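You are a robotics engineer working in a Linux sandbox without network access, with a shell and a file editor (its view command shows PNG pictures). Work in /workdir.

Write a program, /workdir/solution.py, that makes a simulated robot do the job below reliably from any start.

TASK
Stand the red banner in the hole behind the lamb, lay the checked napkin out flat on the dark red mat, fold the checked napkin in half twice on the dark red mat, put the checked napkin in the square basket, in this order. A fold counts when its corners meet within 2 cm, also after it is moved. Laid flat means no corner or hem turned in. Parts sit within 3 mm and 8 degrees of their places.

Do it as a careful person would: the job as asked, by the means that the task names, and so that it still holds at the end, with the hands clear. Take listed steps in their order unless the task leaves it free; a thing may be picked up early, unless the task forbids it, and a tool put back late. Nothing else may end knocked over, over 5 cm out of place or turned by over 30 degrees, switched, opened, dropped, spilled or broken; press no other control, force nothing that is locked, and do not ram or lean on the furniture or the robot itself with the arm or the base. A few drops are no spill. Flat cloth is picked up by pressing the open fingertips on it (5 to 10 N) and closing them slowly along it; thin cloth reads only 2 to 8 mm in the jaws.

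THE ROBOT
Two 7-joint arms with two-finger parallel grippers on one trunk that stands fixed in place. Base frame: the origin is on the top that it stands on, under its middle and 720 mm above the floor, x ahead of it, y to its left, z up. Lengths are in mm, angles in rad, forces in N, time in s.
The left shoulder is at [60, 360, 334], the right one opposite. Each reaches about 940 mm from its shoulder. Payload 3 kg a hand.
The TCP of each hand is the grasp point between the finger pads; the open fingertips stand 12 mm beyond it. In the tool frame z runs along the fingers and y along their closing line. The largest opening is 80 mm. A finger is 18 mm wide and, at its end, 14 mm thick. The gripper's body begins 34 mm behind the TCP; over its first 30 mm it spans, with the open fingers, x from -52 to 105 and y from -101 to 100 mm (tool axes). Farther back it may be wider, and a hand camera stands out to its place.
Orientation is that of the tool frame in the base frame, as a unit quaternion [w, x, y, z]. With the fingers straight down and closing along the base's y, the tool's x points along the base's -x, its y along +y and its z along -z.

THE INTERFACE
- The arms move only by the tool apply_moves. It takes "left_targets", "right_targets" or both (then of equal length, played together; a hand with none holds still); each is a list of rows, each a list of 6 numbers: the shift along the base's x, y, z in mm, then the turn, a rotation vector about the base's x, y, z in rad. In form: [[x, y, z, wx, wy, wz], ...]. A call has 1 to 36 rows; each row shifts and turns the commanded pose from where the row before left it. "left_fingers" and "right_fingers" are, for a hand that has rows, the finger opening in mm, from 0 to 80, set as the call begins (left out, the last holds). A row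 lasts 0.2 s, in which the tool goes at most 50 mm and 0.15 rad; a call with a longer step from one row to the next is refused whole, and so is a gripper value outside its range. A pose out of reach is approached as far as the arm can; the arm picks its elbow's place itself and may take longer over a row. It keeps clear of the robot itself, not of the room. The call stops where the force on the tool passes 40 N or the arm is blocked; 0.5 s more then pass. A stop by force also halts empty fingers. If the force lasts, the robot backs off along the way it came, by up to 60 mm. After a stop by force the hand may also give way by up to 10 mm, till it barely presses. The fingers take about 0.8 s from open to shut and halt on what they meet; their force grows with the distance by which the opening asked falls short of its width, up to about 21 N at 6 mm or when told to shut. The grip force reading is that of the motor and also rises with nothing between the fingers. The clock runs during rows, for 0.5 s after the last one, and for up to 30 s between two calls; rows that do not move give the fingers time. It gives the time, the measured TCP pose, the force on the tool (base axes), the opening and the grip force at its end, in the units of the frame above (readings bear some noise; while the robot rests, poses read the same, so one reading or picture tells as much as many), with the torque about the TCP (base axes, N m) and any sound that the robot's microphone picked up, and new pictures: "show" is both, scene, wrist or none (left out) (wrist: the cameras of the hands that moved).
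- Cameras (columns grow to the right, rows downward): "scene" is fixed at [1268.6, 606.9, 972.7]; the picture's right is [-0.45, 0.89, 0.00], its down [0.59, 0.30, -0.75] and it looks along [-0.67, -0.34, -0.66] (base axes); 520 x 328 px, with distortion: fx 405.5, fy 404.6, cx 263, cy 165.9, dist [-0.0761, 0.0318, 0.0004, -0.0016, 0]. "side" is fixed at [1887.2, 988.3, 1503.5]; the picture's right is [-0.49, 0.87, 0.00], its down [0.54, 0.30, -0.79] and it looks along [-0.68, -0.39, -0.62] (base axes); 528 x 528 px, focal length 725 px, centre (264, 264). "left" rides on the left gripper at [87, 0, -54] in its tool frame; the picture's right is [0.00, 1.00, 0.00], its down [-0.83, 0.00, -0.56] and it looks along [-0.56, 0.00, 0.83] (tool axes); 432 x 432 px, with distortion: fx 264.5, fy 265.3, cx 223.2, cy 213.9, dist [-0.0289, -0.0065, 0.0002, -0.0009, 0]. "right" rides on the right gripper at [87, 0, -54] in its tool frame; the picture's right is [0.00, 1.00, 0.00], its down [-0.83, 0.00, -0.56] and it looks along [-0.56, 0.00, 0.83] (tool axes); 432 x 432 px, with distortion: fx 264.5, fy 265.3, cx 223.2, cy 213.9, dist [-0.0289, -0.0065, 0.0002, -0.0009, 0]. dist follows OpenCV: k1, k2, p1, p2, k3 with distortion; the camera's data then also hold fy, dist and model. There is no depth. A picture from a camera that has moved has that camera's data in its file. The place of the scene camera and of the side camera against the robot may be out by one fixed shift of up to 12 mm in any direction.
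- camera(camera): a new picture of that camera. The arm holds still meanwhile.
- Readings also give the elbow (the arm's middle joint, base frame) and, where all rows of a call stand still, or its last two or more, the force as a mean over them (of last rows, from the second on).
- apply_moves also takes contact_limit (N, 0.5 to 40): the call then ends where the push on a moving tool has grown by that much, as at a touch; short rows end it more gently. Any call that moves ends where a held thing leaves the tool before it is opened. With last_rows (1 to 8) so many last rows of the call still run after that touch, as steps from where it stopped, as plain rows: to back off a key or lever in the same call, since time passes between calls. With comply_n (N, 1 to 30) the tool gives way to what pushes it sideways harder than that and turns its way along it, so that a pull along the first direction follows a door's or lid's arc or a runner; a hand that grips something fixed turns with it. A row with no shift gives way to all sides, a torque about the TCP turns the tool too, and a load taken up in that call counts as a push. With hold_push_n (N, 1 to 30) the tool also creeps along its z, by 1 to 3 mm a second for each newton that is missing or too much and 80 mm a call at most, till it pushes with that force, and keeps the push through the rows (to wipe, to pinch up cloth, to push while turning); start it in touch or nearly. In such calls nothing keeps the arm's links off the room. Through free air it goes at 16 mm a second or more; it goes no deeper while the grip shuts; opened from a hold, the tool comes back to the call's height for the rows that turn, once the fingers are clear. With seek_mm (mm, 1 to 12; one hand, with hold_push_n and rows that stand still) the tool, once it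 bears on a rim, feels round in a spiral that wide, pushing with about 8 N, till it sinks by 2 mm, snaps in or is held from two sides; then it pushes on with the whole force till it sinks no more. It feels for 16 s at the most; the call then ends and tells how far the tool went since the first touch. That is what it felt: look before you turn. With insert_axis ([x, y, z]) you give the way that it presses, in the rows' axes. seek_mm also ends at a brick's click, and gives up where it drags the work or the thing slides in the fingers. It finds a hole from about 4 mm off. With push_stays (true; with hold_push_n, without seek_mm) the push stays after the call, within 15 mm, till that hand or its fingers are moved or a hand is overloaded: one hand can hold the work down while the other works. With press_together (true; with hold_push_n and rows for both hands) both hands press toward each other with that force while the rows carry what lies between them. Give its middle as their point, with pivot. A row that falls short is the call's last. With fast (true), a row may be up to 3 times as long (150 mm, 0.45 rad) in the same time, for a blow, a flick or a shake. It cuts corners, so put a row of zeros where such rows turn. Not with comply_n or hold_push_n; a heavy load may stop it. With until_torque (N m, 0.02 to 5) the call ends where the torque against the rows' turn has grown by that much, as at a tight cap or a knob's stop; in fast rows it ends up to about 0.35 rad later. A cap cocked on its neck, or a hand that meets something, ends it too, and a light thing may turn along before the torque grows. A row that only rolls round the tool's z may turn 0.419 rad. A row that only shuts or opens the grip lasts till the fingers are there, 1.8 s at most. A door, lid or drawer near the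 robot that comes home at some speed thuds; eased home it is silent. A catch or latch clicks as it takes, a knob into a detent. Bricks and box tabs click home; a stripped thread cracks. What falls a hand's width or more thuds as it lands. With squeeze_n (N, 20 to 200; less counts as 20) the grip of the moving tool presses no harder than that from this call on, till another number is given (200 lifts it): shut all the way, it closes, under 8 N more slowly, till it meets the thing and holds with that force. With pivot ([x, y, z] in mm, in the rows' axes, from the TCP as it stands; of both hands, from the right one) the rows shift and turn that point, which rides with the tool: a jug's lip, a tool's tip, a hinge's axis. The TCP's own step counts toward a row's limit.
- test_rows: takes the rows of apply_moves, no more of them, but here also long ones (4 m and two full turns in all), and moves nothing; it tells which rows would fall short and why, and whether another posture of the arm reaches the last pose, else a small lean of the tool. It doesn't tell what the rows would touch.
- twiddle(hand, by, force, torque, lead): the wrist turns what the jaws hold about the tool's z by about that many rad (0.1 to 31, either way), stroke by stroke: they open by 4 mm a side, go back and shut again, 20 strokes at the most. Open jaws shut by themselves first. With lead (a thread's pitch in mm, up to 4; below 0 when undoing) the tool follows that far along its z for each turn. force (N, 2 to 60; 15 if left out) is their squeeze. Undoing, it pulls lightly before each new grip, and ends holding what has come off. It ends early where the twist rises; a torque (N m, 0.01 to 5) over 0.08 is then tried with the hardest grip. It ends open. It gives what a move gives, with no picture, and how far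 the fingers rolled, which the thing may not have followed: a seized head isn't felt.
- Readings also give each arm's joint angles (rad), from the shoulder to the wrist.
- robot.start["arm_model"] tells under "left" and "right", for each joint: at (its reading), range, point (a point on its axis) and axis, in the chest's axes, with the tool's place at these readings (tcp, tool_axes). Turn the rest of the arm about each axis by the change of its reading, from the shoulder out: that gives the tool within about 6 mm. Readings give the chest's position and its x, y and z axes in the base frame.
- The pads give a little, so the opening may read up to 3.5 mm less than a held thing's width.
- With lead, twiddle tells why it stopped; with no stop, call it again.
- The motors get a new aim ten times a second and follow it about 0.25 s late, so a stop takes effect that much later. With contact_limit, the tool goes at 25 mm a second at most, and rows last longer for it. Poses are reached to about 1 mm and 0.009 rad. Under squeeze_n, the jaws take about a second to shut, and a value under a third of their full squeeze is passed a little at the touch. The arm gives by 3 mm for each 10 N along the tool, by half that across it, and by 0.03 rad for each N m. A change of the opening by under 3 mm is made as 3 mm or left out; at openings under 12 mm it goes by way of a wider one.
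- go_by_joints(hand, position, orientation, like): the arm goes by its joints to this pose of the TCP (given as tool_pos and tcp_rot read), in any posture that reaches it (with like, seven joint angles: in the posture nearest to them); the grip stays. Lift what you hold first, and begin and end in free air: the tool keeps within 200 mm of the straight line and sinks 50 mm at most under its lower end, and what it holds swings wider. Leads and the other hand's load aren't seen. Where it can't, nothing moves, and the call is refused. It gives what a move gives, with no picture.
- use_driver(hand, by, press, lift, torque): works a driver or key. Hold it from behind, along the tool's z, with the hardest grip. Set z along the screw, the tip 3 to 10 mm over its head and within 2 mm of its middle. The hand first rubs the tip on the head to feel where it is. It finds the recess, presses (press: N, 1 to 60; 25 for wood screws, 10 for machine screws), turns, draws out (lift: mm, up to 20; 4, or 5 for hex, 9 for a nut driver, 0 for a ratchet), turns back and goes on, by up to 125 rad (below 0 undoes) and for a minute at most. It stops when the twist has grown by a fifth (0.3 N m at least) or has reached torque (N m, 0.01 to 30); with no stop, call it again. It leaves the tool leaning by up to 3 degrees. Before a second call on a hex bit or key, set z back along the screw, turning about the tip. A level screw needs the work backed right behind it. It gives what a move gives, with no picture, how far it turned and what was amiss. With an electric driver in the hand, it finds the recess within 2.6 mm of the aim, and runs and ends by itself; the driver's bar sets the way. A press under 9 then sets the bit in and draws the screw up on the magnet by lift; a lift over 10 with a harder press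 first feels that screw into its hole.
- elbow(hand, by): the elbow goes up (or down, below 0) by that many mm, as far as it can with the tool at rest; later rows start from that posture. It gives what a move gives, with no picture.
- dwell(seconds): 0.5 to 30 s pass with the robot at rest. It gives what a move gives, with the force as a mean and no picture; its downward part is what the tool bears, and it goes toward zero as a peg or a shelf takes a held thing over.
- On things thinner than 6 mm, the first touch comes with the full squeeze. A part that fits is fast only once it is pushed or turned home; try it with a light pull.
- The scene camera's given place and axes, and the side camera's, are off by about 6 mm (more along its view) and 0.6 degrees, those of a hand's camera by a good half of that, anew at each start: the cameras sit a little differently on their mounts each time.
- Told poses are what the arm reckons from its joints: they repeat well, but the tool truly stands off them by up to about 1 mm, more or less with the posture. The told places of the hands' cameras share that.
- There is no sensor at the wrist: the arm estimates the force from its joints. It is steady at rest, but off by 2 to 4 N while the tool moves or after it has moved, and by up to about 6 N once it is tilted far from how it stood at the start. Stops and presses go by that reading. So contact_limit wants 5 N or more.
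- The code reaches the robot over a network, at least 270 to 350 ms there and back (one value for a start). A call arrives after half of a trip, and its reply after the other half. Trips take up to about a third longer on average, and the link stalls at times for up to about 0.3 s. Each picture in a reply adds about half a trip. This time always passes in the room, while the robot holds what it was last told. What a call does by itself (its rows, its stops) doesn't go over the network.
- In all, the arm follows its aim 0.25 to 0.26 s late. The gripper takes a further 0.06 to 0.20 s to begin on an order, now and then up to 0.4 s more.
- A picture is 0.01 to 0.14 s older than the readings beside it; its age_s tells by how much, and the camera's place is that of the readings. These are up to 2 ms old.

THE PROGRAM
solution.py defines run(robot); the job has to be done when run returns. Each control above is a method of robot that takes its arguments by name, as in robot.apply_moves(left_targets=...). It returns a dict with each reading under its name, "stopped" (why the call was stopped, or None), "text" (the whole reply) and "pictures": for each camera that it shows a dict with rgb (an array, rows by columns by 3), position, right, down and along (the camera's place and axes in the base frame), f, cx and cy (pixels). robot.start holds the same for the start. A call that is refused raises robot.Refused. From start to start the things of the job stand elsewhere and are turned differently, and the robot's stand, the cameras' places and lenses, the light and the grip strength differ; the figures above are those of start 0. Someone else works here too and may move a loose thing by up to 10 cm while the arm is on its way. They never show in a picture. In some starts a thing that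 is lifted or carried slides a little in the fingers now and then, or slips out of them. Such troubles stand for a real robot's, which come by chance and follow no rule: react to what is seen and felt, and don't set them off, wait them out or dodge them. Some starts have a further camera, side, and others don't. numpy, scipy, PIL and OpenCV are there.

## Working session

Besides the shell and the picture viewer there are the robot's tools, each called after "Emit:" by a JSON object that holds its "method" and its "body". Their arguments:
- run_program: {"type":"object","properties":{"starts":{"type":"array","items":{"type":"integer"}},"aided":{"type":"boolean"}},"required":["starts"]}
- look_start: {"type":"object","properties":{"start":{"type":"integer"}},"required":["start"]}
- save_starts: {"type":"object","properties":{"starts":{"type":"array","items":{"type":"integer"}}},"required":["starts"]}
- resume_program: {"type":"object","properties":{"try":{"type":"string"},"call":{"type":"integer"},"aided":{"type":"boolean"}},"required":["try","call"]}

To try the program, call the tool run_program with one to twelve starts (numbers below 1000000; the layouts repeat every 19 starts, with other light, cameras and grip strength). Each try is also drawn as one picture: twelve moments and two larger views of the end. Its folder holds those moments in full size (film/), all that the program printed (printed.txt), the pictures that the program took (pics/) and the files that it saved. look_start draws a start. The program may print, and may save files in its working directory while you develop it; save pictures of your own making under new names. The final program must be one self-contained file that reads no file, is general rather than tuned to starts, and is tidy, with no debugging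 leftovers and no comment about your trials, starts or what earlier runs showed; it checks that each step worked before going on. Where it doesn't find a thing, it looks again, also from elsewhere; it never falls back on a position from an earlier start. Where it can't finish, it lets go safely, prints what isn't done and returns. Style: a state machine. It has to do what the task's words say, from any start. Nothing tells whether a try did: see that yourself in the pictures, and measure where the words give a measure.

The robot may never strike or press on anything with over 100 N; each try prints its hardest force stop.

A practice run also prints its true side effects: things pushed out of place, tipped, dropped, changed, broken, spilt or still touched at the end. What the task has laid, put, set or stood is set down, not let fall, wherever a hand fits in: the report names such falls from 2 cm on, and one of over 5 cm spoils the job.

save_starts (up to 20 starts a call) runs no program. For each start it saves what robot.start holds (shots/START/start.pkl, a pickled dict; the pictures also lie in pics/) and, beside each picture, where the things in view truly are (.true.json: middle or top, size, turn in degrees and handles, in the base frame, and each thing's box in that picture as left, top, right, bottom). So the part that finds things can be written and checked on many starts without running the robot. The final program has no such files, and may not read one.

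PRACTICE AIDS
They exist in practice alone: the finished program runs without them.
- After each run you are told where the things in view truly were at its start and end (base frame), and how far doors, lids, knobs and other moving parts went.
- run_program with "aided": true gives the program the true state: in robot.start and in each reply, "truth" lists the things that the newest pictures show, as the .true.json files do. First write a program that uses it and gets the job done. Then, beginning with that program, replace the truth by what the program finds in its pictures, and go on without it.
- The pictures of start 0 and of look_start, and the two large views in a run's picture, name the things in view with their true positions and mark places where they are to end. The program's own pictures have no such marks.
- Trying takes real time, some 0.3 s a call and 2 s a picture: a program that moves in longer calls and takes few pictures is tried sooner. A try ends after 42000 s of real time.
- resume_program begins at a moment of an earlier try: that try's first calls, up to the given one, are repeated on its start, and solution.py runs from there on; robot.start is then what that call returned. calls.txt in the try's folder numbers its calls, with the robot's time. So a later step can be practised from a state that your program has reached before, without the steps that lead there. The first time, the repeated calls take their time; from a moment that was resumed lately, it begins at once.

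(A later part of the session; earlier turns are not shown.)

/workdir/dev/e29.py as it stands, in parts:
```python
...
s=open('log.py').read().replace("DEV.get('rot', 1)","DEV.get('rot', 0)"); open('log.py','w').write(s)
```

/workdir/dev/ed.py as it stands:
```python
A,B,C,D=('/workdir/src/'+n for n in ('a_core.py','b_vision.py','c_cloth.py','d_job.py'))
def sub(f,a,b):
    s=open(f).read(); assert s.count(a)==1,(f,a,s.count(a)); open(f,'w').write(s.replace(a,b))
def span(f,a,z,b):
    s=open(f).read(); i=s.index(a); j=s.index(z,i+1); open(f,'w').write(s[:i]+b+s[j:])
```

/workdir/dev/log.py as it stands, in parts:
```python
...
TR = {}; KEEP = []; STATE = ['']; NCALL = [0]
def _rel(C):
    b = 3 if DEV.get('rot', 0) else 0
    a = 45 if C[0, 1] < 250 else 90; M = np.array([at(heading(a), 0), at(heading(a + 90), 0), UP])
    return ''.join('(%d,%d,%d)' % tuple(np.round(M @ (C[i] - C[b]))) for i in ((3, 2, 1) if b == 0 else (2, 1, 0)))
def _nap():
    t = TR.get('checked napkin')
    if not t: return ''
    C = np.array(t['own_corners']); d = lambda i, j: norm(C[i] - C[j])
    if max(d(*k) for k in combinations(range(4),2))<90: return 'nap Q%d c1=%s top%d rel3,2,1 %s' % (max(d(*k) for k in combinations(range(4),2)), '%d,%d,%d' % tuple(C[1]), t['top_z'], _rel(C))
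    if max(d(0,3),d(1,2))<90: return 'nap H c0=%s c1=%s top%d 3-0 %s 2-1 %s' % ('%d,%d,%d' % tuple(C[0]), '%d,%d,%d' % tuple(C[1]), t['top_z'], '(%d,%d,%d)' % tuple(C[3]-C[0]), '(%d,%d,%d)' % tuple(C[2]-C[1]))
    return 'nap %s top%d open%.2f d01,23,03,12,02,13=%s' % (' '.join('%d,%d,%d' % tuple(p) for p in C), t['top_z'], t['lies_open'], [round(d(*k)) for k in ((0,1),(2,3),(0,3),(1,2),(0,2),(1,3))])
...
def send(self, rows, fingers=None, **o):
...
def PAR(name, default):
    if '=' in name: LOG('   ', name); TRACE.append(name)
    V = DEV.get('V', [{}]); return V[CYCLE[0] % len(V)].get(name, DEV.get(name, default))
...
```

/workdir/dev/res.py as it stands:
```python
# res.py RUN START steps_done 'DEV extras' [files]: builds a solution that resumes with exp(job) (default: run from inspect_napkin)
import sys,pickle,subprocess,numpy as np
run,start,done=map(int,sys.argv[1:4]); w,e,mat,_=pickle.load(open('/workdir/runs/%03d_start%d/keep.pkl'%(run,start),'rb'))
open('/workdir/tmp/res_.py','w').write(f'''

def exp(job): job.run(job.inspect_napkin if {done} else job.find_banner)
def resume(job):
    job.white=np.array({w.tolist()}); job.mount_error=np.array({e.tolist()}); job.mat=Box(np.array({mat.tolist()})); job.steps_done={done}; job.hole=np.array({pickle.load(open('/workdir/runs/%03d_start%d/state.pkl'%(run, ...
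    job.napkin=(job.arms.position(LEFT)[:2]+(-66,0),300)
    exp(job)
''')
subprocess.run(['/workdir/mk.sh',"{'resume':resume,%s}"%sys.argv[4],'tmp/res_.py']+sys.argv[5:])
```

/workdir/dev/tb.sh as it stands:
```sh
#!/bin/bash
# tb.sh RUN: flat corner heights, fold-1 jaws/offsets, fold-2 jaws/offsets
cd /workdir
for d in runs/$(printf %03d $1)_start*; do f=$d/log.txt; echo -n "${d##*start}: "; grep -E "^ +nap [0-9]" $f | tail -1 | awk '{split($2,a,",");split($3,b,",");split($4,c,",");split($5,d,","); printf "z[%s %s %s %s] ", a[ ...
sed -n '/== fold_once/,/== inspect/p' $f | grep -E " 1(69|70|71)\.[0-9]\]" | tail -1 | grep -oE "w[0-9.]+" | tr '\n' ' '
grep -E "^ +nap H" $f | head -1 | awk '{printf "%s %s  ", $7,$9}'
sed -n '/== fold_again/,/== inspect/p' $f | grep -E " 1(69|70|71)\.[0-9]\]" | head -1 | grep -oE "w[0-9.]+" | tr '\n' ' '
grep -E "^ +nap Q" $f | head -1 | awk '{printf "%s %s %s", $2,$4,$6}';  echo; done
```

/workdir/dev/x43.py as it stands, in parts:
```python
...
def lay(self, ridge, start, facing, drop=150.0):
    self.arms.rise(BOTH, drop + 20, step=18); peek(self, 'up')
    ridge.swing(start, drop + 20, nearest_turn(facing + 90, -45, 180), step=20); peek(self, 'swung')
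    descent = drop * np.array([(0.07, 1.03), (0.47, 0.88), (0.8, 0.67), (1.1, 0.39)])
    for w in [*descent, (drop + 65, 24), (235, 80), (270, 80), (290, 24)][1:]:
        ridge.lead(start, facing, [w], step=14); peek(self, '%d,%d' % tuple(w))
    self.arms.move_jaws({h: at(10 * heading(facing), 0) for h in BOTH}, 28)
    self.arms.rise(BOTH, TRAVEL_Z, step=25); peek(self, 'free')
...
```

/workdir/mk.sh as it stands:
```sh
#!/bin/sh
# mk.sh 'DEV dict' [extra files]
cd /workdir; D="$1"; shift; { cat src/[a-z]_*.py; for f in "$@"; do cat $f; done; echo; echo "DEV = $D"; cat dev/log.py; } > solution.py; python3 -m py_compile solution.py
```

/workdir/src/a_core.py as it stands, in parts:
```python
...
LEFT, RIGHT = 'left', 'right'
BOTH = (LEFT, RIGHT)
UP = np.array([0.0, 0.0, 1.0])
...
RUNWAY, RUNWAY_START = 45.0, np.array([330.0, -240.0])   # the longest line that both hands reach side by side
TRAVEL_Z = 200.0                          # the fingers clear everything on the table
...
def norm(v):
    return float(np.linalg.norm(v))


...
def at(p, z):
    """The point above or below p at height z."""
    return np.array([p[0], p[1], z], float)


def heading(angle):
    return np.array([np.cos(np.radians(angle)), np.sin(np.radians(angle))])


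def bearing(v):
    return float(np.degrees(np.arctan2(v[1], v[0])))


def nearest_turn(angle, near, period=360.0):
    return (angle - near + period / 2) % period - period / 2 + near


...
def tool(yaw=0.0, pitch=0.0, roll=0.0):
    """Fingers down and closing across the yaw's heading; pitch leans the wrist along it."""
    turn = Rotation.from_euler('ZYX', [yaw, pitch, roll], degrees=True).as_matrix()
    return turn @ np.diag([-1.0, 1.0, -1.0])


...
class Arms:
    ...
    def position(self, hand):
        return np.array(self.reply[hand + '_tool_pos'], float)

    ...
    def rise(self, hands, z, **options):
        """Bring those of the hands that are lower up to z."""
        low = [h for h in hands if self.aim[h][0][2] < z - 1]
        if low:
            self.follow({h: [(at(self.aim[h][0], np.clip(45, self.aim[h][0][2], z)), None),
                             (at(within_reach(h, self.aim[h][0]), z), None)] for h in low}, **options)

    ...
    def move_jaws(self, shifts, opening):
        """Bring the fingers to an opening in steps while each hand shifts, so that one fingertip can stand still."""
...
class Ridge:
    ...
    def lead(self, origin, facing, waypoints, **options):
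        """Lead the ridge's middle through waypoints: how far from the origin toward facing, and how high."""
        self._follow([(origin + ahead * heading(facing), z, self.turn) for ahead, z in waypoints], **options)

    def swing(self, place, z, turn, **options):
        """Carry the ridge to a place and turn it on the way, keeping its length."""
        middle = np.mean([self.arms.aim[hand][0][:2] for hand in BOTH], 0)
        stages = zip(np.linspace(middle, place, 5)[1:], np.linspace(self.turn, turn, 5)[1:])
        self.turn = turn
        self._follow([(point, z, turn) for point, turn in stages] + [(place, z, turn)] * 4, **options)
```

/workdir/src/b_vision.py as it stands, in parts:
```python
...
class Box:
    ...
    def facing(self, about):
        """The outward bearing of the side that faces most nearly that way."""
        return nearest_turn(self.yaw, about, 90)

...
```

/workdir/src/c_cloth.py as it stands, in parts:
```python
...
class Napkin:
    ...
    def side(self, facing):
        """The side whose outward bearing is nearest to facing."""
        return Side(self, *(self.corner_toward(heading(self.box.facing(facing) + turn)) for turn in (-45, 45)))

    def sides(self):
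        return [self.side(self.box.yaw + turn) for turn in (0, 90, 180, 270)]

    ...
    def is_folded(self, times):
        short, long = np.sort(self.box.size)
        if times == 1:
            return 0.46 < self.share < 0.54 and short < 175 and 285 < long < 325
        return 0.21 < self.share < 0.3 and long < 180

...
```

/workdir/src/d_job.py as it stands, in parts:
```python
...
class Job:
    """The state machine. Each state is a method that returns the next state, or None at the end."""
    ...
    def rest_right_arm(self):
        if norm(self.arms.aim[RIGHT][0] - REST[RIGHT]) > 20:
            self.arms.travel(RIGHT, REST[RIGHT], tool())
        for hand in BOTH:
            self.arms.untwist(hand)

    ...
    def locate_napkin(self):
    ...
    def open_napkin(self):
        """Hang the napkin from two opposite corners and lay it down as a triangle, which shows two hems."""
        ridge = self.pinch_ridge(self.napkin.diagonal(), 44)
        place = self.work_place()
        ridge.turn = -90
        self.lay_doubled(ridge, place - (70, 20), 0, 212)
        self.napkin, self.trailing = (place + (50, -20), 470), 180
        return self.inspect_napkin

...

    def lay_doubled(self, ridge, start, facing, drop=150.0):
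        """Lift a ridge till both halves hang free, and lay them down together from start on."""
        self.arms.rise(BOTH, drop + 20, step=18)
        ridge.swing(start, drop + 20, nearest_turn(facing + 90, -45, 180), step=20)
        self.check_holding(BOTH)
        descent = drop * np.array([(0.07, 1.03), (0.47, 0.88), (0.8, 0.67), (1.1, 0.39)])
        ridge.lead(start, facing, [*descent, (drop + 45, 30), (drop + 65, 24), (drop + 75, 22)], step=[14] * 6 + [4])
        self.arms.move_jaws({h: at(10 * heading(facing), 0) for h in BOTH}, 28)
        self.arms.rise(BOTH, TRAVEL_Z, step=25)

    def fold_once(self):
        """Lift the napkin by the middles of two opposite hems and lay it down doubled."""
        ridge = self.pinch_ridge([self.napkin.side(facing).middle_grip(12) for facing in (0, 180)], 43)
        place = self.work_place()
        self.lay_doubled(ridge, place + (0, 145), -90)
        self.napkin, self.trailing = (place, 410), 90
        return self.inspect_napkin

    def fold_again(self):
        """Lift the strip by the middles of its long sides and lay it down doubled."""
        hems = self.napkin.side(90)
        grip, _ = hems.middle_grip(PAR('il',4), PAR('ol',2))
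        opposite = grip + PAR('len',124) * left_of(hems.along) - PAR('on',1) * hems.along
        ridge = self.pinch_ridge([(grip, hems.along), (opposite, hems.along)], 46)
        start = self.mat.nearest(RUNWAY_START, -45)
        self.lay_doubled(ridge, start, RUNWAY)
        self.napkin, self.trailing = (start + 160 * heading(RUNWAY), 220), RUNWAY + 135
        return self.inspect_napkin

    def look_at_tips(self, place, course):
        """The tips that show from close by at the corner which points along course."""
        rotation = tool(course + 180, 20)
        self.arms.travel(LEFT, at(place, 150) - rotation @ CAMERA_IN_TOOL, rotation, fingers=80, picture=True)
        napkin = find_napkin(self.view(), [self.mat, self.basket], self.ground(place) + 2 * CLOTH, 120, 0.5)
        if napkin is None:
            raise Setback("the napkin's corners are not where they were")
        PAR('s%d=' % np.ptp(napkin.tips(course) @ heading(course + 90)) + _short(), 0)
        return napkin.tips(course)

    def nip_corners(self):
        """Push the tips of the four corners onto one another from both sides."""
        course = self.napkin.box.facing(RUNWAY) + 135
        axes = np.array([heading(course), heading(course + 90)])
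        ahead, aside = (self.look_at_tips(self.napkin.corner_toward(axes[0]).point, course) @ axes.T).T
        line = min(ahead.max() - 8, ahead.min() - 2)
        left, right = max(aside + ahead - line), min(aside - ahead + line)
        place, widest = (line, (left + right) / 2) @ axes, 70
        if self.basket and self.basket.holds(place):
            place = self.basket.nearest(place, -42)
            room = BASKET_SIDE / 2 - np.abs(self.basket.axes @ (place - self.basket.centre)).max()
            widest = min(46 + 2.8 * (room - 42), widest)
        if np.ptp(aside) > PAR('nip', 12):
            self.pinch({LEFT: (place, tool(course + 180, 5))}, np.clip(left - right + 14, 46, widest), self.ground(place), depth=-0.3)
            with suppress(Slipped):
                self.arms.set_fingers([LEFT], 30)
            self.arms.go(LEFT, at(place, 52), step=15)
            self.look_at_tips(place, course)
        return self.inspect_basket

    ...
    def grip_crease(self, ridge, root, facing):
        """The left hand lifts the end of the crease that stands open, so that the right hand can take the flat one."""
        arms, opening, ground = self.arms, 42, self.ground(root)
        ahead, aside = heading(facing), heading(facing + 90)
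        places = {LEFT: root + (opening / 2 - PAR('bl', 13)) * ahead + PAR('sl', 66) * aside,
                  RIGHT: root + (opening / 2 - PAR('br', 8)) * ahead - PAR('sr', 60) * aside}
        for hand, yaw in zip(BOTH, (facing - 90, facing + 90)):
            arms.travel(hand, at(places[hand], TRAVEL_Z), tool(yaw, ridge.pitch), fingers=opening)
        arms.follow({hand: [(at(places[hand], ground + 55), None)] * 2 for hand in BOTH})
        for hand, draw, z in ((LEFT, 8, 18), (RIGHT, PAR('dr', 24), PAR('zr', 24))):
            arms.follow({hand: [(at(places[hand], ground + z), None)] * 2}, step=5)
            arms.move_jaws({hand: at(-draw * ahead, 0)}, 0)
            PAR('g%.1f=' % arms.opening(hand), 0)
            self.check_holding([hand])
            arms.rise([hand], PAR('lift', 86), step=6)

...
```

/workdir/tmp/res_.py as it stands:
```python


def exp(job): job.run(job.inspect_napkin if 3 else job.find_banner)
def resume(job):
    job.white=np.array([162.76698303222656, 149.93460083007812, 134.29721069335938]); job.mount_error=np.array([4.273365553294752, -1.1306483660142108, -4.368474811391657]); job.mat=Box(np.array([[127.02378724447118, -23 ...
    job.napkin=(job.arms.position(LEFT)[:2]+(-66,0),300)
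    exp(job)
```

View /workdir/tmp/m.png

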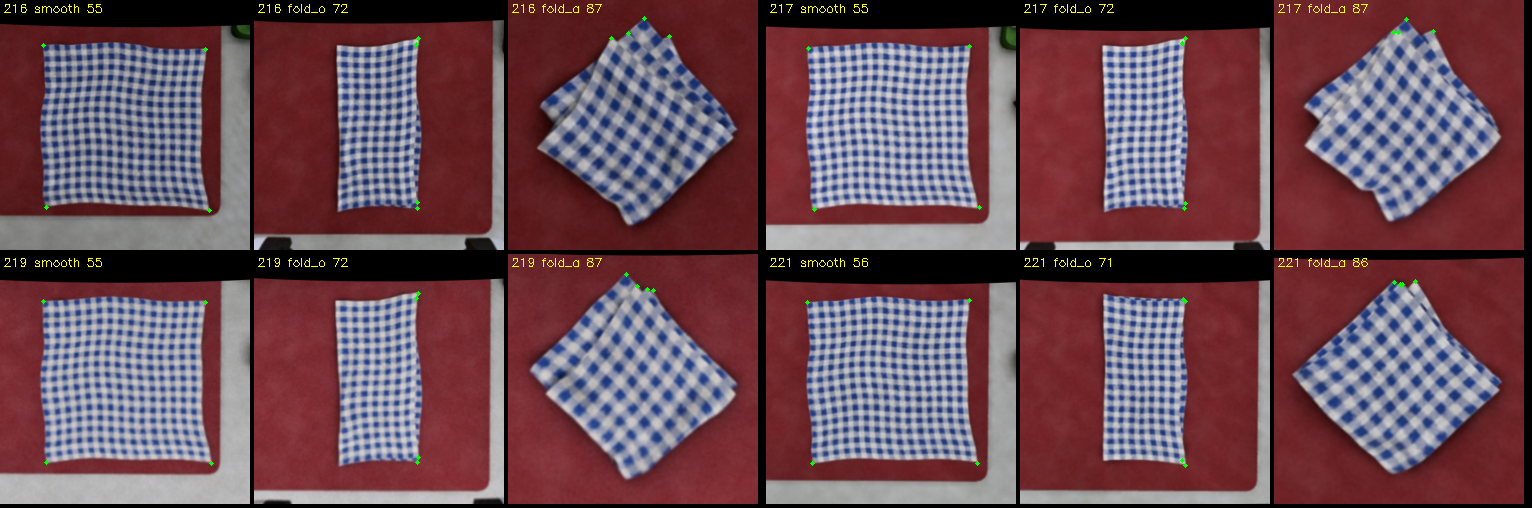

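```bash
cd /workdir; cp -r src tmp/src_130; cd dev; cat > e31.py <<'EOF'
from ed import *
sub(A,"stages = zip(np.linspace(middle, place, 5)[1:], np.linspace(self.turn, turn, 5)[1:])","count = 5 + int(abs(turn - self.turn) / 25)\n        stages = zip(np.linspace(middle, place, count)[1:], np.linspace(self.turn, turn, count)[1:])")
sub(D,"def lay_doubled(self, ridge, start, facing, drop=150.0):","def lay_doubled(self, ridge, start, facing, turn, drop=150.0):")
sub(D,"nearest_turn(facing + 90, -45, 180), step=20)","turn, step=20)")
sub(D,"place - (70, 20), 0, 212)","place - (70, 20), 0, -90, 212)")
sub(D,"""self.lay_doubled(ridge, place + (0, 145), -90)
        self.napkin, self.trailing = (place, 410), 90""","""self.lay_doubled(ridge, place - (0, 140), 90, -180)
        self.napkin, self.trailing = (place, 410), -90""")
sub(D,"hems = self.napkin.side(90)","hems = self.napkin.side(-90)")
sub(D,"""self.lay_doubled(ridge, start, RUNWAY)
        self.napkin, self.trailing = (start + 160 * heading(RUNWAY), 220), RUNWAY + 135""","""self.lay_doubled(ridge, start, RUNWAY, RUNWAY - 90)
        self.napkin, self.trailing = (start + 160 * heading(RUNWAY), 220), RUNWAY - 135""")
sub(D,"rotation = tool(course + 180, 20)","rotation = tool(course, 20)")
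sub(D,"course = self.napkin.box.facing(RUNWAY) + 135","course = self.napkin.box.facing(RUNWAY) - 135")
sub(D,"tool(course + 180, 5))","tool(course, -5))")
span(D,'''        """The left hand lifts the end''','''        for hand, yaw in zip(BOTH, (facing - 90''','''        """The right hand lifts the end of the crease that stands open, so that the left hand can take the flat one."""
        arms, opening, ground = self.arms, 42, self.ground(root)
        ahead, aside = heading(facing), heading(facing + 90)
        places = {RIGHT: root + (opening / 2 - PAR('bl', 13)) * ahead - PAR('sl', 66) * aside,
                  LEFT: root + (opening / 2 - PAR('br', 8)) * ahead + PAR('sr', 60) * aside}
''')
sub(D,"((LEFT, 8, 18), (RIGHT, PAR('dr', 24)","((RIGHT, 8, 18), (LEFT, PAR('dr', 24)")
sub(C,"return 0.46 < self.share < 0.54 and short < 175 and 285 < long < 325","return 0.47 < self.share < 0.52 and short < 162 and 295 < long < 319 and max(s.bend for s in self.sides()) < 16")
EOF
PYTHONPATH=. python3 e31.py; cd ..; sed -i 's/    b = 3 if DEV.get(.rot., 0) else 0/    b = 1/; s/((3, 2, 1) if b == 0 else (2, 1, 0))/(2, 3, 0)/' dev/log.py; grep -n "b = 1" -A3 dev/log.py; ./mk.sh "{'stop':{'shake_out_napkin':1,'open_napkin':1,'spread_napkin':3},'on':0,'nip':-1,'pics':['draw_into_basket']}"
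```

```text
9:    b = 1
10-    a = 45 if C[0, 1] < 250 else 90; M = np.array([at(heading(a), 0), at(heading(a + 90), 0), UP])
11-    return ''.join('(%d,%d,%d)' % tuple(np.round(M @ (C[i] - C[b]))) for i in (2, 3, 0))
12-def _nap():
```

Emit:
{"method": "run_program", "body": {"starts": [230,231,232,233,234,235], "aided": true}}

```text
start 230: the program ran to its end; ended at 706 s after 235 calls; force stops 0; side effects: napkin basket was pushed out of place; picture: runs/134_start230/film.png
truly, at the start (base frame, mm): plaster lamb middle [277.0, 204.0, 40.0], turned -178.0 degrees; easter banner middle [411.0, 214.0, 73.0], turned -78.0 degrees; checked napkin middle [599.0, 322.0, 11.0], its own corners [[504.0, 440.0, 1.0], [507.0, 224.0, 1.0], [690.0, 192.0, 1.0], [683.0, 427.0, 1.0]], 48% lying open; dark red mat top [414.0, -145.0, 4.0], turned -89.0 degrees; square basket top [361.0, 413.0, 5.0], turned -90.0 degrees; square basket middle [361.0, 413.0, 15.0], turned -90.0 degrees; banner block middle [406.0, 241.0, 12.0], turned -78.0 degrees; white egg middle [546.0, 742.0, 71.0], turned 0.0 degrees; dye bowl middle [290.0, 750.0, 80.0], turned 0.0 degrees; white egg middle [494.0, 794.0, 71.0], turned 0.0 degrees; dark red mat middle [414.0, -145.0, 2.0], turned -89.0 degrees; boiled egg tray middle [520.0, 820.0, 50.0], turned 90.0 degrees
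truly, at the end (base frame, mm): plaster lamb middle [277.0, 204.0, 40.0], turned -177.0 degrees; easter banner middle [345.0, 194.0, 71.0], turned -27.0 degrees; checked napkin middle [534.0, -66.0, 10.0], its own corners [[565.0, -172.0, 5.0], [556.0, -153.0, 5.0], [531.0, -162.0, 5.0], [536.0, -168.0, 6.0]], 27% lying open; dark red mat top [414.0, -145.0, 4.0], turned -89.0 degrees; square basket top [679.0, 117.0, 8.0], turned -130.0 degrees; square basket middle [679.0, 117.0, 18.0], turned -130.0 degrees; dark red mat middle [414.0, -145.0, 2.0], turned -89.0 degrees; small t-shirt middle [369.0, -584.0, 52.0], its own corners (two of the hem, then the upper outer ends) [[479.0, -559.0, 55.0], [476.0, -634.0, 49.0], [397.0, -651.0, 51.0], [400.0, -521.0, 52.0]], the middle of its top edge [480.0, -582.0, 51.0], 29% lying open; folded t-shirt middle [376.0, -582.0, 31.0], turned -89.0 degrees; folded t-shirt middle [387.0, -589.0, 10.0], turned -91.0 degrees; banner block middle [406.0, 240.0, 12.0], turned -78.0 degrees
nip_corners: the left hand fell short of its aim
draw_into_basket: the left hand holds no cloth
draw_into_basket: the left hand holds no cloth
draw_into_basket: the left hand holds no cloth
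draw_into_basket: the left hand holds no cloth
draw_into_basket: the left hand holds no cloth
Giving up: draw_into_basket does not succeed.
Not done: put the napkin in the basket.
find plan [0.48] fetc [0.78] spre [1.00] smoo [1.00] fold Ul [0.53/10,16] fold [0.27/20(-17,10,0)(-18,8,1)(-13,-4,2)] nip_ [0.27/20] brin [0.27/20] g1.9= g0.0= draw [0.27/32(-18,9,0)(-18,2,1)(-1,-18,0)] g1.9= g0.0= draw Ul [0.28/34(-18,11,0)(-18,4,1)(-1,-19,0)] brin [0.28/34] g1.9= g0.0= draw [0.27/34(-19,11,0)(-20,4,1)(-2,-19,0)] brin [0.27/34] g1.9= g0.0= draw [0.26/35(-22,12,0)(-23,4,1)(-5,-19,0)] brin [0.26/35] g1.9= g0.0= draw [0.27/35(-24,11,0)(-25,4,1)(-7,-20,0)] brin [0.27/35] t=706 real 1144

start 231: the program ran to its end; ended at 449 s after 139 calls; force stops 0; side effects: none; picture: runs/134_start231/film.png
truly, at the start (base frame, mm): plaster lamb middle [225.0, 224.0, 40.0], turned 161.0 degrees; easter banner middle [430.0, 217.0, 73.0], turned -98.0 degrees; checked napkin middle [599.0, 322.0, 11.0], its own corners [[504.0, 440.0, 1.0], [507.0, 224.0, 1.0], [690.0, 192.0, 1.0], [683.0, 427.0, 1.0]], 48% lying open; dark red mat top [419.0, -157.0, 4.0], turned -89.0 degrees; square basket top [361.0, 413.0, 5.0], turned -90.0 degrees; square basket middle [361.0, 413.0, 15.0], turned -90.0 degrees; banner block middle [433.0, 244.0, 12.0], turned -98.0 degrees; white egg middle [546.0, 742.0, 71.0], turned 0.0 degrees; white egg middle [494.0, 794.0, 71.0], turned 0.0 degrees; dark red mat middle [419.0, -157.0, 2.0], turned -89.0 degrees; dye bowl middle [290.0, 750.0, 80.0], turned 0.0 degrees; boiled egg tray middle [520.0, 820.0, 50.0], turned 90.0 degrees; white egg middle [546.0, 846.0, 71.0], turned 0.0 degrees
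truly, at the end (base frame, mm): plaster lamb middle [225.0, 225.0, 40.0], turned 162.0 degrees; easter banner middle [290.0, 195.0, 71.0], turned -35.0 degrees; checked napkin middle [358.0, 421.0, 9.0], its own corners [[438.0, 342.0, 6.0], [421.0, 345.0, 6.0], [388.0, 331.0, 6.0], [402.0, 328.0, 6.0]], 28% lying open; dark red mat top [419.0, -157.0, 4.0], turned -89.0 degrees; square basket top [362.0, 412.0, 5.0], turned -90.0 degrees; square basket middle [362.0, 412.0, 15.0], turned -90.0 degrees; banner block middle [434.0, 244.0, 12.0], turned -98.0 degrees; small t-shirt middle [369.0, -584.0, 52.0], its own corners (two of the hem, then the upper outer ends) [[479.0, -559.0, 55.0], [476.0, -634.0, 49.0], [397.0, -651.0, 51.0], [400.0, -521.0, 52.0]], the middle of its top edge [480.0, -582.0, 51.0], 29% lying open; folded t-shirt middle [376.0, -582.0, 31.0], turned -89.0 degrees; folded t-shirt middle [387.0, -589.0, 10.0], turned -91.0 degrees; dye bowl middle [290.0, 750.0, 80.0], turned 0.0 degrees
nip_corners: the left hand fell short of its aim
nip_corners: the napkin's corners are not where they were
find plan [0.48] fetc [0.73] spre [0.99] smoo [0.99] fold Ul [0.52/11,16] fold [0.27/37(-28,23,0)(-27,13,0)(-33,16,1)] nip_ [0.27/37] brin [0.27/37] g1.8= g2.1= draw Ul Ur [0.28/51(-16,33,0)(-18,18,0)(-1,-17,0)] nip_ [0.28/51] retu [0.28/51(-14,33,0)(-17,19,0)(-3,-17,0)] t=449 real 752

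start 232: the program ran to its end; ended at 471 s after 144 calls; force stops 0; side effects: none; picture: runs/134_start232/film.png
truly, at the start (base frame, mm): plaster lamb middle [275.0, 246.0, 40.0], turned 169.0 degrees; easter banner middle [432.0, 209.0, 73.0], turned -103.0 degrees; checked napkin middle [599.0, 322.0, 11.0], its own corners [[504.0, 440.0, 1.0], [507.0, 224.0, 1.0], [690.0, 192.0, 1.0], [683.0, 427.0, 1.0]], 48% lying open; dark red mat top [438.0, -153.0, 4.0], turned -91.0 degrees; square basket top [361.0, 413.0, 5.0], turned -90.0 degrees; square basket middle [361.0, 413.0, 15.0], turned -90.0 degrees; white egg middle [546.0, 742.0, 71.0], turned 0.0 degrees; banner block middle [438.0, 236.0, 12.0], turned -103.0 degrees; dark red mat middle [438.0, -153.0, 2.0], turned -91.0 degrees; dye bowl middle [290.0, 750.0, 80.0], turned 0.0 degrees; boiled egg tray middle [520.0, 820.0, 50.0], turned 90.0 degrees; white egg middle [546.0, 846.0, 71.0], turned 0.0 degrees
truly, at the end (base frame, mm): plaster lamb middle [275.0, 246.0, 40.0], turned 168.0 degrees; easter banner middle [344.0, 227.0, 71.0], turned -22.0 degrees; checked napkin middle [358.0, 419.0, 9.0], its own corners [[430.0, 339.0, 10.0], [424.0, 346.0, 6.0], [402.0, 332.0, 6.0], [405.0, 331.0, 7.0]], 27% lying open; dark red mat top [438.0, -154.0, 4.0], turned -91.0 degrees; square basket top [356.0, 413.0, 5.0], turned -90.0 degrees; square basket middle [356.0, 413.0, 15.0], turned -90.0 degrees; banner block middle [438.0, 235.0, 12.0], turned -103.0 degrees; small t-shirt middle [369.0, -584.0, 52.0], its own corners (two of the hem, then the upper outer ends) [[479.0, -559.0, 55.0], [476.0, -634.0, 49.0], [397.0, -651.0, 51.0], [400.0, -521.0, 52.0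]], the middle of its top edge [480.0, -582.0, 51.0], 29% lying open; folded t-shirt middle [376.0, -582.0, 31.0], turned -89.0 degrees; folded t-shirt middle [387.0, -589.0, 10.0], turned -91.0 degrees; white egg middle [546.0, 742.0, 71.0], turned 0.0 degrees; dye bowl middle [290.0, 750.0, 80.0], turned 0.0 degrees; dark red mat middle [438.0, -154.0, 2.0], turned -91.0 degrees
nip_corners: the left hand fell short of its aim
bring_basket: the left hand fell short of its aim
find plan [0.48] fetc [0.72] spre [0.98] smoo [1.00] fold Ul [0.53/17,17] fold [0.28/24(-20,13,0)(-17,6,0)(-12,-9,0)] nip_ [0.28/24] brin [0.28/23] g1.8= g2.1= draw Ul Ur [0.28/39(-15,21,0)(-15,18,1)(-1,-16,0)] s0=0.28/39 s24=0.28/30 nip_ [0.28/30] retu [0.27/29(-14,22,0)(-15,19,1)(-7,-6,4)] t=470 real 778

start 233: the program ran to its end; ended at 449 s after 139 calls; force stops 0; side effects: none; picture: runs/134_start233/film.png
truly, at the start (base frame, mm): plaster lamb middle [269.0, 225.0, 40.0], turned 163.0 degrees; easter banner middle [439.0, 226.0, 73.0], turned -88.0 degrees; checked napkin middle [599.0, 322.0, 11.0], its own corners [[504.0, 440.0, 1.0], [507.0, 224.0, 1.0], [690.0, 192.0, 1.0], [683.0, 427.0, 1.0]], 48% lying open; dark red mat top [398.0, -149.0, 4.0], turned -90.0 degrees; square basket top [361.0, 413.0, 5.0], turned -90.0 degrees; dark red mat middle [398.0, -149.0, 2.0], turned -90.0 degrees; white egg middle [546.0, 742.0, 71.0], turned 0.0 degrees; square basket middle [361.0, 413.0, 15.0], turned -90.0 degrees; banner block middle [438.0, 254.0, 12.0], turned -88.0 degrees; dye bowl middle [290.0, 750.0, 80.0], turned 0.0 degrees; white egg middle [494.0, 794.0, 71.0], turned 0.0 degrees; boiled egg tray middle [520.0, 820.0, 50.0], turned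 90.0 degrees; white egg middle [546.0, 846.0, 71.0], turned 0.0 degrees
truly, at the end (base frame, mm): plaster lamb middle [269.0, 225.0, 40.0], turned 163.0 degrees; easter banner middle [334.0, 197.0, 71.0], turned -36.0 degrees; checked napkin middle [361.0, 422.0, 9.0], its own corners [[429.0, 340.0, 6.0], [423.0, 343.0, 6.0], [395.0, 330.0, 6.0], [399.0, 329.0, 7.0]], 28% lying open; dark red mat top [398.0, -149.0, 4.0], turned -90.0 degrees; square basket top [362.0, 413.0, 5.0], turned -90.0 degrees; square basket middle [362.0, 413.0, 15.0], turned -90.0 degrees; banner block middle [436.0, 253.0, 12.0], turned -87.0 degrees; small t-shirt middle [369.0, -584.0, 52.0], its own corners (two of the hem, then the upper outer ends) [[479.0, -559.0, 55.0], [476.0, -634.0, 49.0], [397.0, -651.0, 51.0], [400.0, -521.0, 52.0]], the middle of its top edge [480.0, -582.0, 51.0], 29% lying open; folded t-shirt middle [376.0, -582.0, 31.0], turned -89.0 degrees; folded t-shirt middle [387.0, -589.0, 10.0], turned -91.0 degrees; white egg middle [546.0, 742.0, 71.0], turned 0.0 degrees; dye bowl middle [290.0, 750.0, 80.0], turned 0.0 degrees; white egg middle [494.0, 794.0, 71.0], turned 0.0 degrees; boiled egg tray middle [520.0, 820.0, 50.0], turned 90.0 degrees
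nip_corners: the left hand fell short of its aim
nip_corners: the napkin's corners are not where they were
find plan [0.48] fetc [0.70] spre [1.00] smoo [1.00] fold Ul [0.52/9,16] fold [0.28/29(-23,18,0)(-20,7,0)(-18,-4,0)] nip_ [0.28/29] brin [0.28/29] g2.0= g2.7= draw Ul Ur [0.28/36(-15,28,0)(-16,23,1)(-4,-6,0)] nip_ [0.28/36] retu [0.28/35(-13,28,0)(-14,24,1)(-3,-6,0)] t=449 real 746

start 234: the program ran to its end; ended at 574 s after 179 calls; force stops 0; side effects: none; picture: runs/134_start234/film.png
truly, at the start (base frame, mm): plaster lamb middle [268.0, 437.0, 40.0], turned 177.0 degrees; easter banner middle [476.0, 413.0, 73.0], turned -57.0 degrees; checked napkin middle [599.0, 522.0, 11.0], its own corners [[504.0, 640.0, 1.0], [507.0, 424.0, 1.0], [690.0, 392.0, 1.0], [683.0, 627.0, 1.0]], 48% lying open; dark red mat top [394.0, 46.0, 4.0], turned -91.0 degrees; square basket top [361.0, 613.0, 5.0], turned -90.0 degrees; dark red mat middle [394.0, 46.0, 2.0], turned -91.0 degrees; banner block middle [462.0, 436.0, 12.0], turned -57.0 degrees; square basket middle [361.0, 613.0, 15.0], turned -90.0 degrees
truly, at the end (base frame, mm): plaster lamb middle [268.0, 437.0, 40.0], turned 177.0 degrees; easter banner middle [339.0, 441.0, 71.0], turned 15.0 degrees; checked napkin middle [373.0, 613.0, 10.0], its own corners [[467.0, 551.0, 6.0], [421.0, 528.0, 6.0], [420.0, 531.0, 9.0], [442.0, 548.0, 6.0]], 28% lying open; dark red mat top [394.0, 46.0, 4.0], turned -91.0 degrees; square basket top [362.0, 613.0, 5.0], turned -90.0 degrees; square basket middle [362.0, 613.0, 15.0], turned -90.0 degrees; banner block middle [461.0, 435.0, 12.0], turned -57.0 degrees; small t-shirt middle [369.0, -384.0, 52.0], its own corners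 (two of the hem, then the upper outer ends) [[479.0, -359.0, 55.0], [476.0, -434.0, 49.0], [397.0, -451.0, 51.0], [400.0, -321.0, 52.0]], the middle of its top edge [480.0, -382.0, 51.0], 29% lying open; white egg middle [546.0, 942.0, 71.0], turned 0.0 degrees; dye bowl middle [290.0, 950.0, 80.0], turned 0.0 degrees; white egg middle [494.0, 994.0, 71.0], turned 0.0 degrees; boiled egg tray middle [520.0, 1020.0, 50.0], turned 90.0 degrees
nip_corners: the napkin's corners are not where they were
draw_into_basket: the left hand holds no cloth
bring_basket: stopped in row 12 (left hand): the held thing left the tool
find plan [0.48] fetc [0.75] spre [1.00] smoo [1.00] fold [0.53/12,17] fold Ul [0.26/39(-13,19,1)(8,-13,0)(-6,-15,0)] nip_ [0.26/39] brin [0.26/39] g3.1= g0.0= draw [0.29/58(-15,19,4)(12,-13,0)(15,-30,0)] brin [0.29/58] brin [0.29/58] g4.8= g1.7= draw Ur [0.29/71(-8,21,2)(15,-23,0)(21,-42,22)] s47=0.29/71 s21=0.28/55 nip_ [0.28/55] retu [0.28/51(3,1,3)(20,-21,0)(23,-46,0)] t=574 real 957

start 235: the program ran to its end; ended at 466 s after 143 calls; force stops 0; side effects: none; picture: runs/134_start235/film.png
truly, at the start (base frame, mm): plaster lamb middle [273.0, 198.0, 40.0], turned 173.0 degrees; easter banner middle [403.0, 216.0, 73.0], turned -95.0 degrees; checked napkin middle [599.0, 322.0, 11.0], its own corners [[504.0, 440.0, 1.0], [507.0, 224.0, 1.0], [690.0, 192.0, 1.0], [683.0, 427.0, 1.0]], 48% lying open; dark red mat top [402.0, -154.0, 4.0], turned -90.0 degrees; square basket top [361.0, 413.0, 5.0], turned -90.0 degrees; square basket middle [361.0, 413.0, 15.0], turned -90.0 degrees; banner block middle [405.0, 243.0, 12.0], turned -95.0 degrees; dark red mat middle [402.0, -154.0, 2.0], turned -90.0 degrees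; dye bowl middle [290.0, 750.0, 80.0], turned 0.0 degrees; white egg middle [546.0, 742.0, 71.0], turned 0.0 degrees
truly, at the end (base frame, mm): plaster lamb middle [274.0, 198.0, 40.0], turned 173.0 degrees; easter banner middle [339.0, 174.0, 71.0], turned -42.0 degrees; checked napkin middle [361.0, 431.0, 10.0], its own corners [[418.0, 337.0, 6.0], [412.0, 346.0, 6.0], [386.0, 333.0, 7.0], [419.0, 355.0, 6.0]], 28% lying open; dark red mat top [402.0, -154.0, 4.0], turned -90.0 degrees; square basket top [363.0, 411.0, 5.0], turned -90.0 degrees; square basket middle [363.0, 411.0, 15.0], turned -90.0 degrees; banner block middle [403.0, 243.0, 12.0], turned -95.0 degrees; small t-shirt middle [369.0, -584.0, 52.0], its own corners (two of the hem, then the upper outer ends) [[479.0, -559.0, 55.0], [476.0, -634.0, 49.0], [397.0, -651.0, 51.0], [400.0, -521.0, 52.0]], the middle of its top edge [480.0, -582.0, 51.0], 29% lying open; folded t-shirt middle [376.0, -582.0, 31.0], turned -89.0 degrees; folded t-shirt middle [387.0, -589.0, 10.0], turned -91.0 degrees; white egg middle [546.0, 742.0, 71.0], turned 0.0 degrees; dye bowl middle [290.0, 750.0, 80.0], turned 0.0 degrees
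nip_corners: the left hand fell short of its aim
nip_corners: the napkin's corners are not where they were
find plan [0.48] fetc [0.70] spre [0.99] smoo [1.00] fold [0.53/13,20] fold [0.29/39(-27,17,0)(1,-10,0)(-16,-11,0)] nip_ [0.29/39] brin [0.29/39] g4.0= g2.0= draw Ul Ur [0.28/40(-13,26,1)(8,-7,0)(-10,-6,0)] nip_ Ul [0.28/40] retu Ul [0.28/40(-13,26,1)(9,-7,0)(-9,-6,0)] t=466 real 755
```

```bash
cd /workdir/dev; ./tb.sh 134; sed -n '/== fold_once/,/== fold_again/p' ../runs/134_start232/log.txt | cut -c1-150 | tail -13; python3 iv.py 134:230,231,232,235 250 4:6 4
```

```text
230: z[5 5 5 5] w1.9 w1.9 (14,8,0) (9,5,0)  w1.9 w2.2 Q19 top38 (-17,10,0)(-18,8,1)(-13,-4,2)
231: z[5 5 8 5] w2.1 w2.1 (14,8,0) (10,5,-1)  w1.8 w3.0 Q37 top37 (-28,23,0)(-27,13,0)(-33,16,1)
232: z[5 14 9 5] w2.4 w2.4 (15,7,0) (13,3,-10)  w2.1 w2.4 Q23 top37 (-20,13,0)(-17,6,0)(-12,-9,0)
233: z[5 6 5 5] w2.4 w2.0 (14,7,0) (9,2,-2)  w1.7 w3.1 Q29 top35 (-23,18,0)(-20,7,0)(-18,-4,0)
234: z[5 6 8 5] w2.2 w2.2 (16,6,0) (8,9,-1)  w2.2 w3.6 Q38 top33 (-13,19,1)(8,-13,0)(-6,-15,0)
235: z[5 5 5 5] w2.0 w2.3 (19,6,0) (10,7,-3)  w1.7 w2.3 Q39 top27 (-27,17,0)(1,-10,0)(-16,-11,0)
  #65 t215 l [602.8, 41.8, 23.1] F[1, -1, -2] w2.4 j0.5 | r [327.4, 41.9, 22.2] F[0, 0, -1] w2.4 j0.2 
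  #66 t216 l [603.0, 46.5, 23.0] F[2, -1, -2] w15.3 j0.5 | r [327.0, 46.4, 22.5] F[0, -2, -2] w15.3 j0.2 
  #67 t217 l [603.2, 51.6, 23.1] F[2, -2, -2] w28.2 j0.5 | r [326.8, 51.3, 22.5] F[0, -3, -1] w28.5 j0.2 
  #68 t220 l [602.7, 51.8, 200.3] F[1, -1, -2] w28.2 j0.7 | r [327.2, 51.7, 200.0] F[-1, 0, -2] w28.5 j0.4 
== inspect_napkin after call 68
  #69 t224 r [519.6, -480.2, 299.9] F[0, 0, -2] w28.5 j-0.3 
  #70 t226 l [603.0, 52.3, 300.5] F[1, -1, -2] w28.2 j0.8 
  #71 untwist left [-0.112, 0.49, 0.691, 1.876, -0.368, 0.937, -2.386] [0.031, -0.237, 0.096, 2.367, 0.024, 1.009, 0.112]
  #72 t234 l [531.5, -43.2, 290.3] F[1, -1, -2] w79.8 j0.4 
      nap H c0=300,-94,5 c1=598,-91,15 top18 3-0 (15,7,0) 2-1 (13,3,-10)
  #73 t236 l [499.0, -19.8, 295.4] F[0, -2, -2] w79.8 j0.4 
   seen share 0.500 box [315. 154.] sides [(148, 2, 86), (308, 2, 84), (153, 5, 92), (311, 7, 73)] corners [[608.0, -93.0], [615.0, 55.0], [307.0, 57.
== fold_again after call 73
```

View /workdir/tmp/m.png

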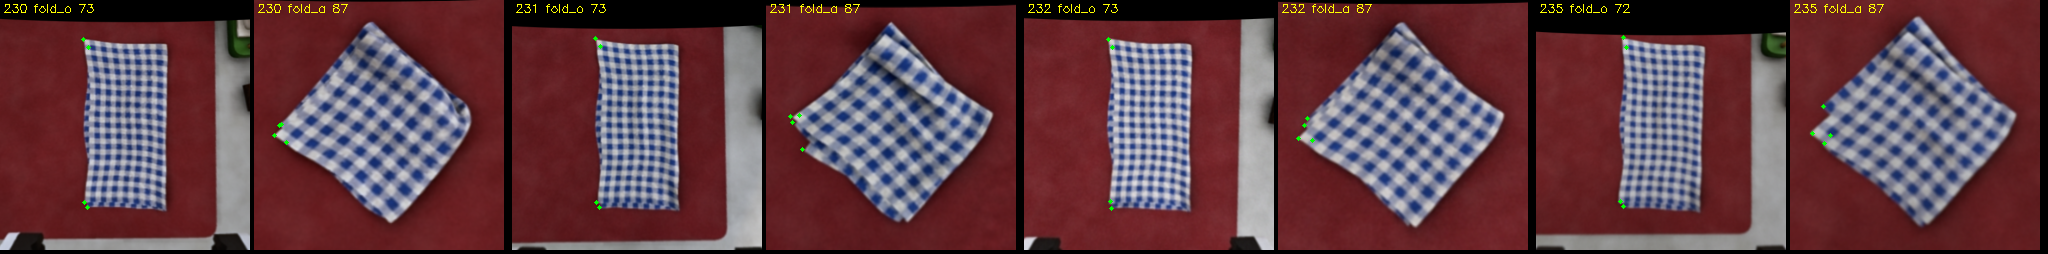

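```bash
cd /workdir; grep "== fold_once" runs/130_start226/log.txt; cat > dev/x45.py <<'EOF'

def peek1(self, tag):
    arms = self.arms
    arms.send({LEFT: [np.zeros(6)] * 3}, show='scene')
    C = np.array(TR['checked napkin']['own_corners']); d = arms.position(RIGHT) - arms.position(LEFT); a = bearing(d)
    M = np.array([at(heading(a), 0), at(heading(a + 90), 0), UP]); m = (arms.position(LEFT) + arms.position(RIGHT)) / 2
    f = lambda v: '(%d,%d,%d)' % tuple(np.round(M @ v))
    print(tag, 'L%.1f' % norm(d), 'c0', f(C[0] - m), 'c1', f(C[1] - m), '3-0', f(C[3] - C[0]), '2-1', f(C[2] - C[1]))
def lay(self, ridge, start, facing, turn, drop=150.0):
    self.arms.rise(BOTH, drop + 20, step=18); peek1(self, 'up'); L = ridge.length; p = np.array([465., -30])
    for d in (0, 4, -6, -14, -24, 0):
        ridge.length = L + d; ridge.lead(p, 0, [(0, 170)], step=5); peek1(self, str(d))
    ridge.swing(p, 170, -180, step=20); peek1(self, 'turned')
    ridge.swing(p + (0, 145), 170, 0, step=20); peek1(self, 'back')
    start, facing = p + (0, 145), -90; ridge.length = L - 8
    descent = drop * np.array([(0.07, 1.03), (0.47, 0.88), (0.8, 0.67), (1.1, 0.39)])
    for ws in [descent[:2], descent[2:3], descent[3:], [(drop + 45, 30)], [(drop + 65, 24), (drop + 75, 22)]]:
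        ridge.lead(start, facing, ws, step=14); peek1(self, '%d,%d' % tuple(ws[-1]))
    self.arms.move_jaws({h: at(10 * heading(facing), 0) for h in BOTH}, 28)
    self.arms.rise(BOTH, TRAVEL_Z, step=25); peek1(self, 'free')
def exp(self):
    Job.lay_doubled = lay
    self.rest_right_arm(); self.napkin = self.locate_napkin(); print(_nap()[:70]); self.fold_once()
EOF
python3 dev/res.py 130 226 2 "" dev/x45.py
```

```text
== fold_once after call 55
```

Emit:
{"method": "resume_program", "body": {"try": "130_start226", "call": 56, "aided": true}}

```text
start 226: the program ran to its end; ended at 261 s after 42 calls; force stops 0; side effects: none; picture: runs/135_start226/film.png
truly, at the start (base frame, mm): plaster lamb middle [267.0, 217.0, 40.0], turned -179.0 degrees; easter banner middle [392.0, 206.0, 73.0], turned -73.0 degrees; checked napkin middle [599.0, 322.0, 11.0], its own corners [[504.0, 440.0, 1.0], [507.0, 224.0, 1.0], [690.0, 192.0, 1.0], [683.0, 427.0, 1.0]], 48% lying open; dark red mat top [424.0, -152.0, 4.0], turned -92.0 degrees; square basket top [361.0, 413.0, 5.0], turned -90.0 degrees; square basket middle [361.0, 413.0, 15.0], turned -90.0 degrees; banner block middle [383.0, 232.0, 12.0], turned -73.0 degrees; white egg middle [546.0, 742.0, 71.0], turned 0.0 degrees; dark red mat middle [424.0, -152.0, 2.0], turned -92.0 degrees
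truly, at the end (base frame, mm): plaster lamb middle [267.0, 216.0, 40.0], turned -179.0 degrees; easter banner middle [336.0, 204.0, 71.0], turned -28.0 degrees; checked napkin middle [467.0, -48.0, 6.0], its own corners [[626.0, 25.0, 5.0], [324.0, 24.0, 6.0], [317.0, 22.0, 6.0], [618.0, 16.0, 5.0]], 51% lying open; dark red mat top [424.0, -152.0, 4.0], turned -92.0 degrees; square basket top [361.0, 413.0, 5.0], turned -90.0 degrees; dark red mat middle [424.0, -152.0, 2.0], turned -92.0 degrees; banner block middle [384.0, 231.0, 12.0], turned -73.0 degrees
nap 639,111,5 340,95,5 346,-203,5 642,-192,5 top12 open1.00 d01,23,03,
up L275.0 c0 (161,-7,-149) c1 (-138,12,-148) 3-0 (-12,0,4) 2-1 (-4,-5,0)
0 L276.2 c0 (160,-1,-148) c1 (-138,13,-148) 3-0 (-12,-5,3) 2-1 (-2,-7,0)
4 L278.5 c0 (160,-1,-148) c1 (-138,12,-148) 3-0 (-14,-7,2) 2-1 (-1,-9,1)
-6 L270.6 c0 (160,-14,-148) c1 (-138,14,-148) 3-0 (-12,2,4) 2-1 (-5,-5,0)
-14 L262.7 c0 (160,-15,-147) c1 (-138,16,-147) 3-0 (-13,-2,4) 2-1 (-5,-11,-1)
-24 L252.6 c0 (159,-9,-148) c1 (-136,13,-147) 3-0 (-18,-12,5) 2-1 (-6,-8,-1)
0 L276.7 c0 (160,-1,-149) c1 (-138,12,-148) 3-0 (-12,-6,3) 2-1 (-2,-8,-1)
turned L275.8 c0 (160,-2,-148) c1 (-137,13,-148) 3-0 (-21,-16,3) 2-1 (-2,-10,0)
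back L276.4 c0 (160,1,-149) c1 (-138,13,-148) 3-0 (-12,-8,3) 2-1 (-3,-7,-1)
70,132 L269.0 c0 (160,60,-127) c1 (-138,59,-127) 3-0 (-9,-27,0) 2-1 (-6,-8,0)
120,100 L269.5 c0 (159,97,-96) c1 (-140,92,-95) 3-0 (-5,-17,0) 2-1 (-5,-4,0)
165,58 L269.1 c0 (159,126,-54) c1 (-142,121,-53) 3-0 (-6,-12,0) 2-1 (-5,-4,0)
195,30 L269.1 c0 (160,134,-25) c1 (-142,133,-24) 3-0 (-6,-12,0) 2-1 (-5,-5,-1)
225,22 L269.2 c0 (161,135,-17) c1 (-142,135,-16) 3-0 (-8,-8,0) 2-1 (-6,-2,0)
free L269.5 c0 (161,144,-195) c1 (-141,144,-194) 3-0 (-8,-9,0) 2-1 (-7,-2,0)
fold t=260 real 242
```

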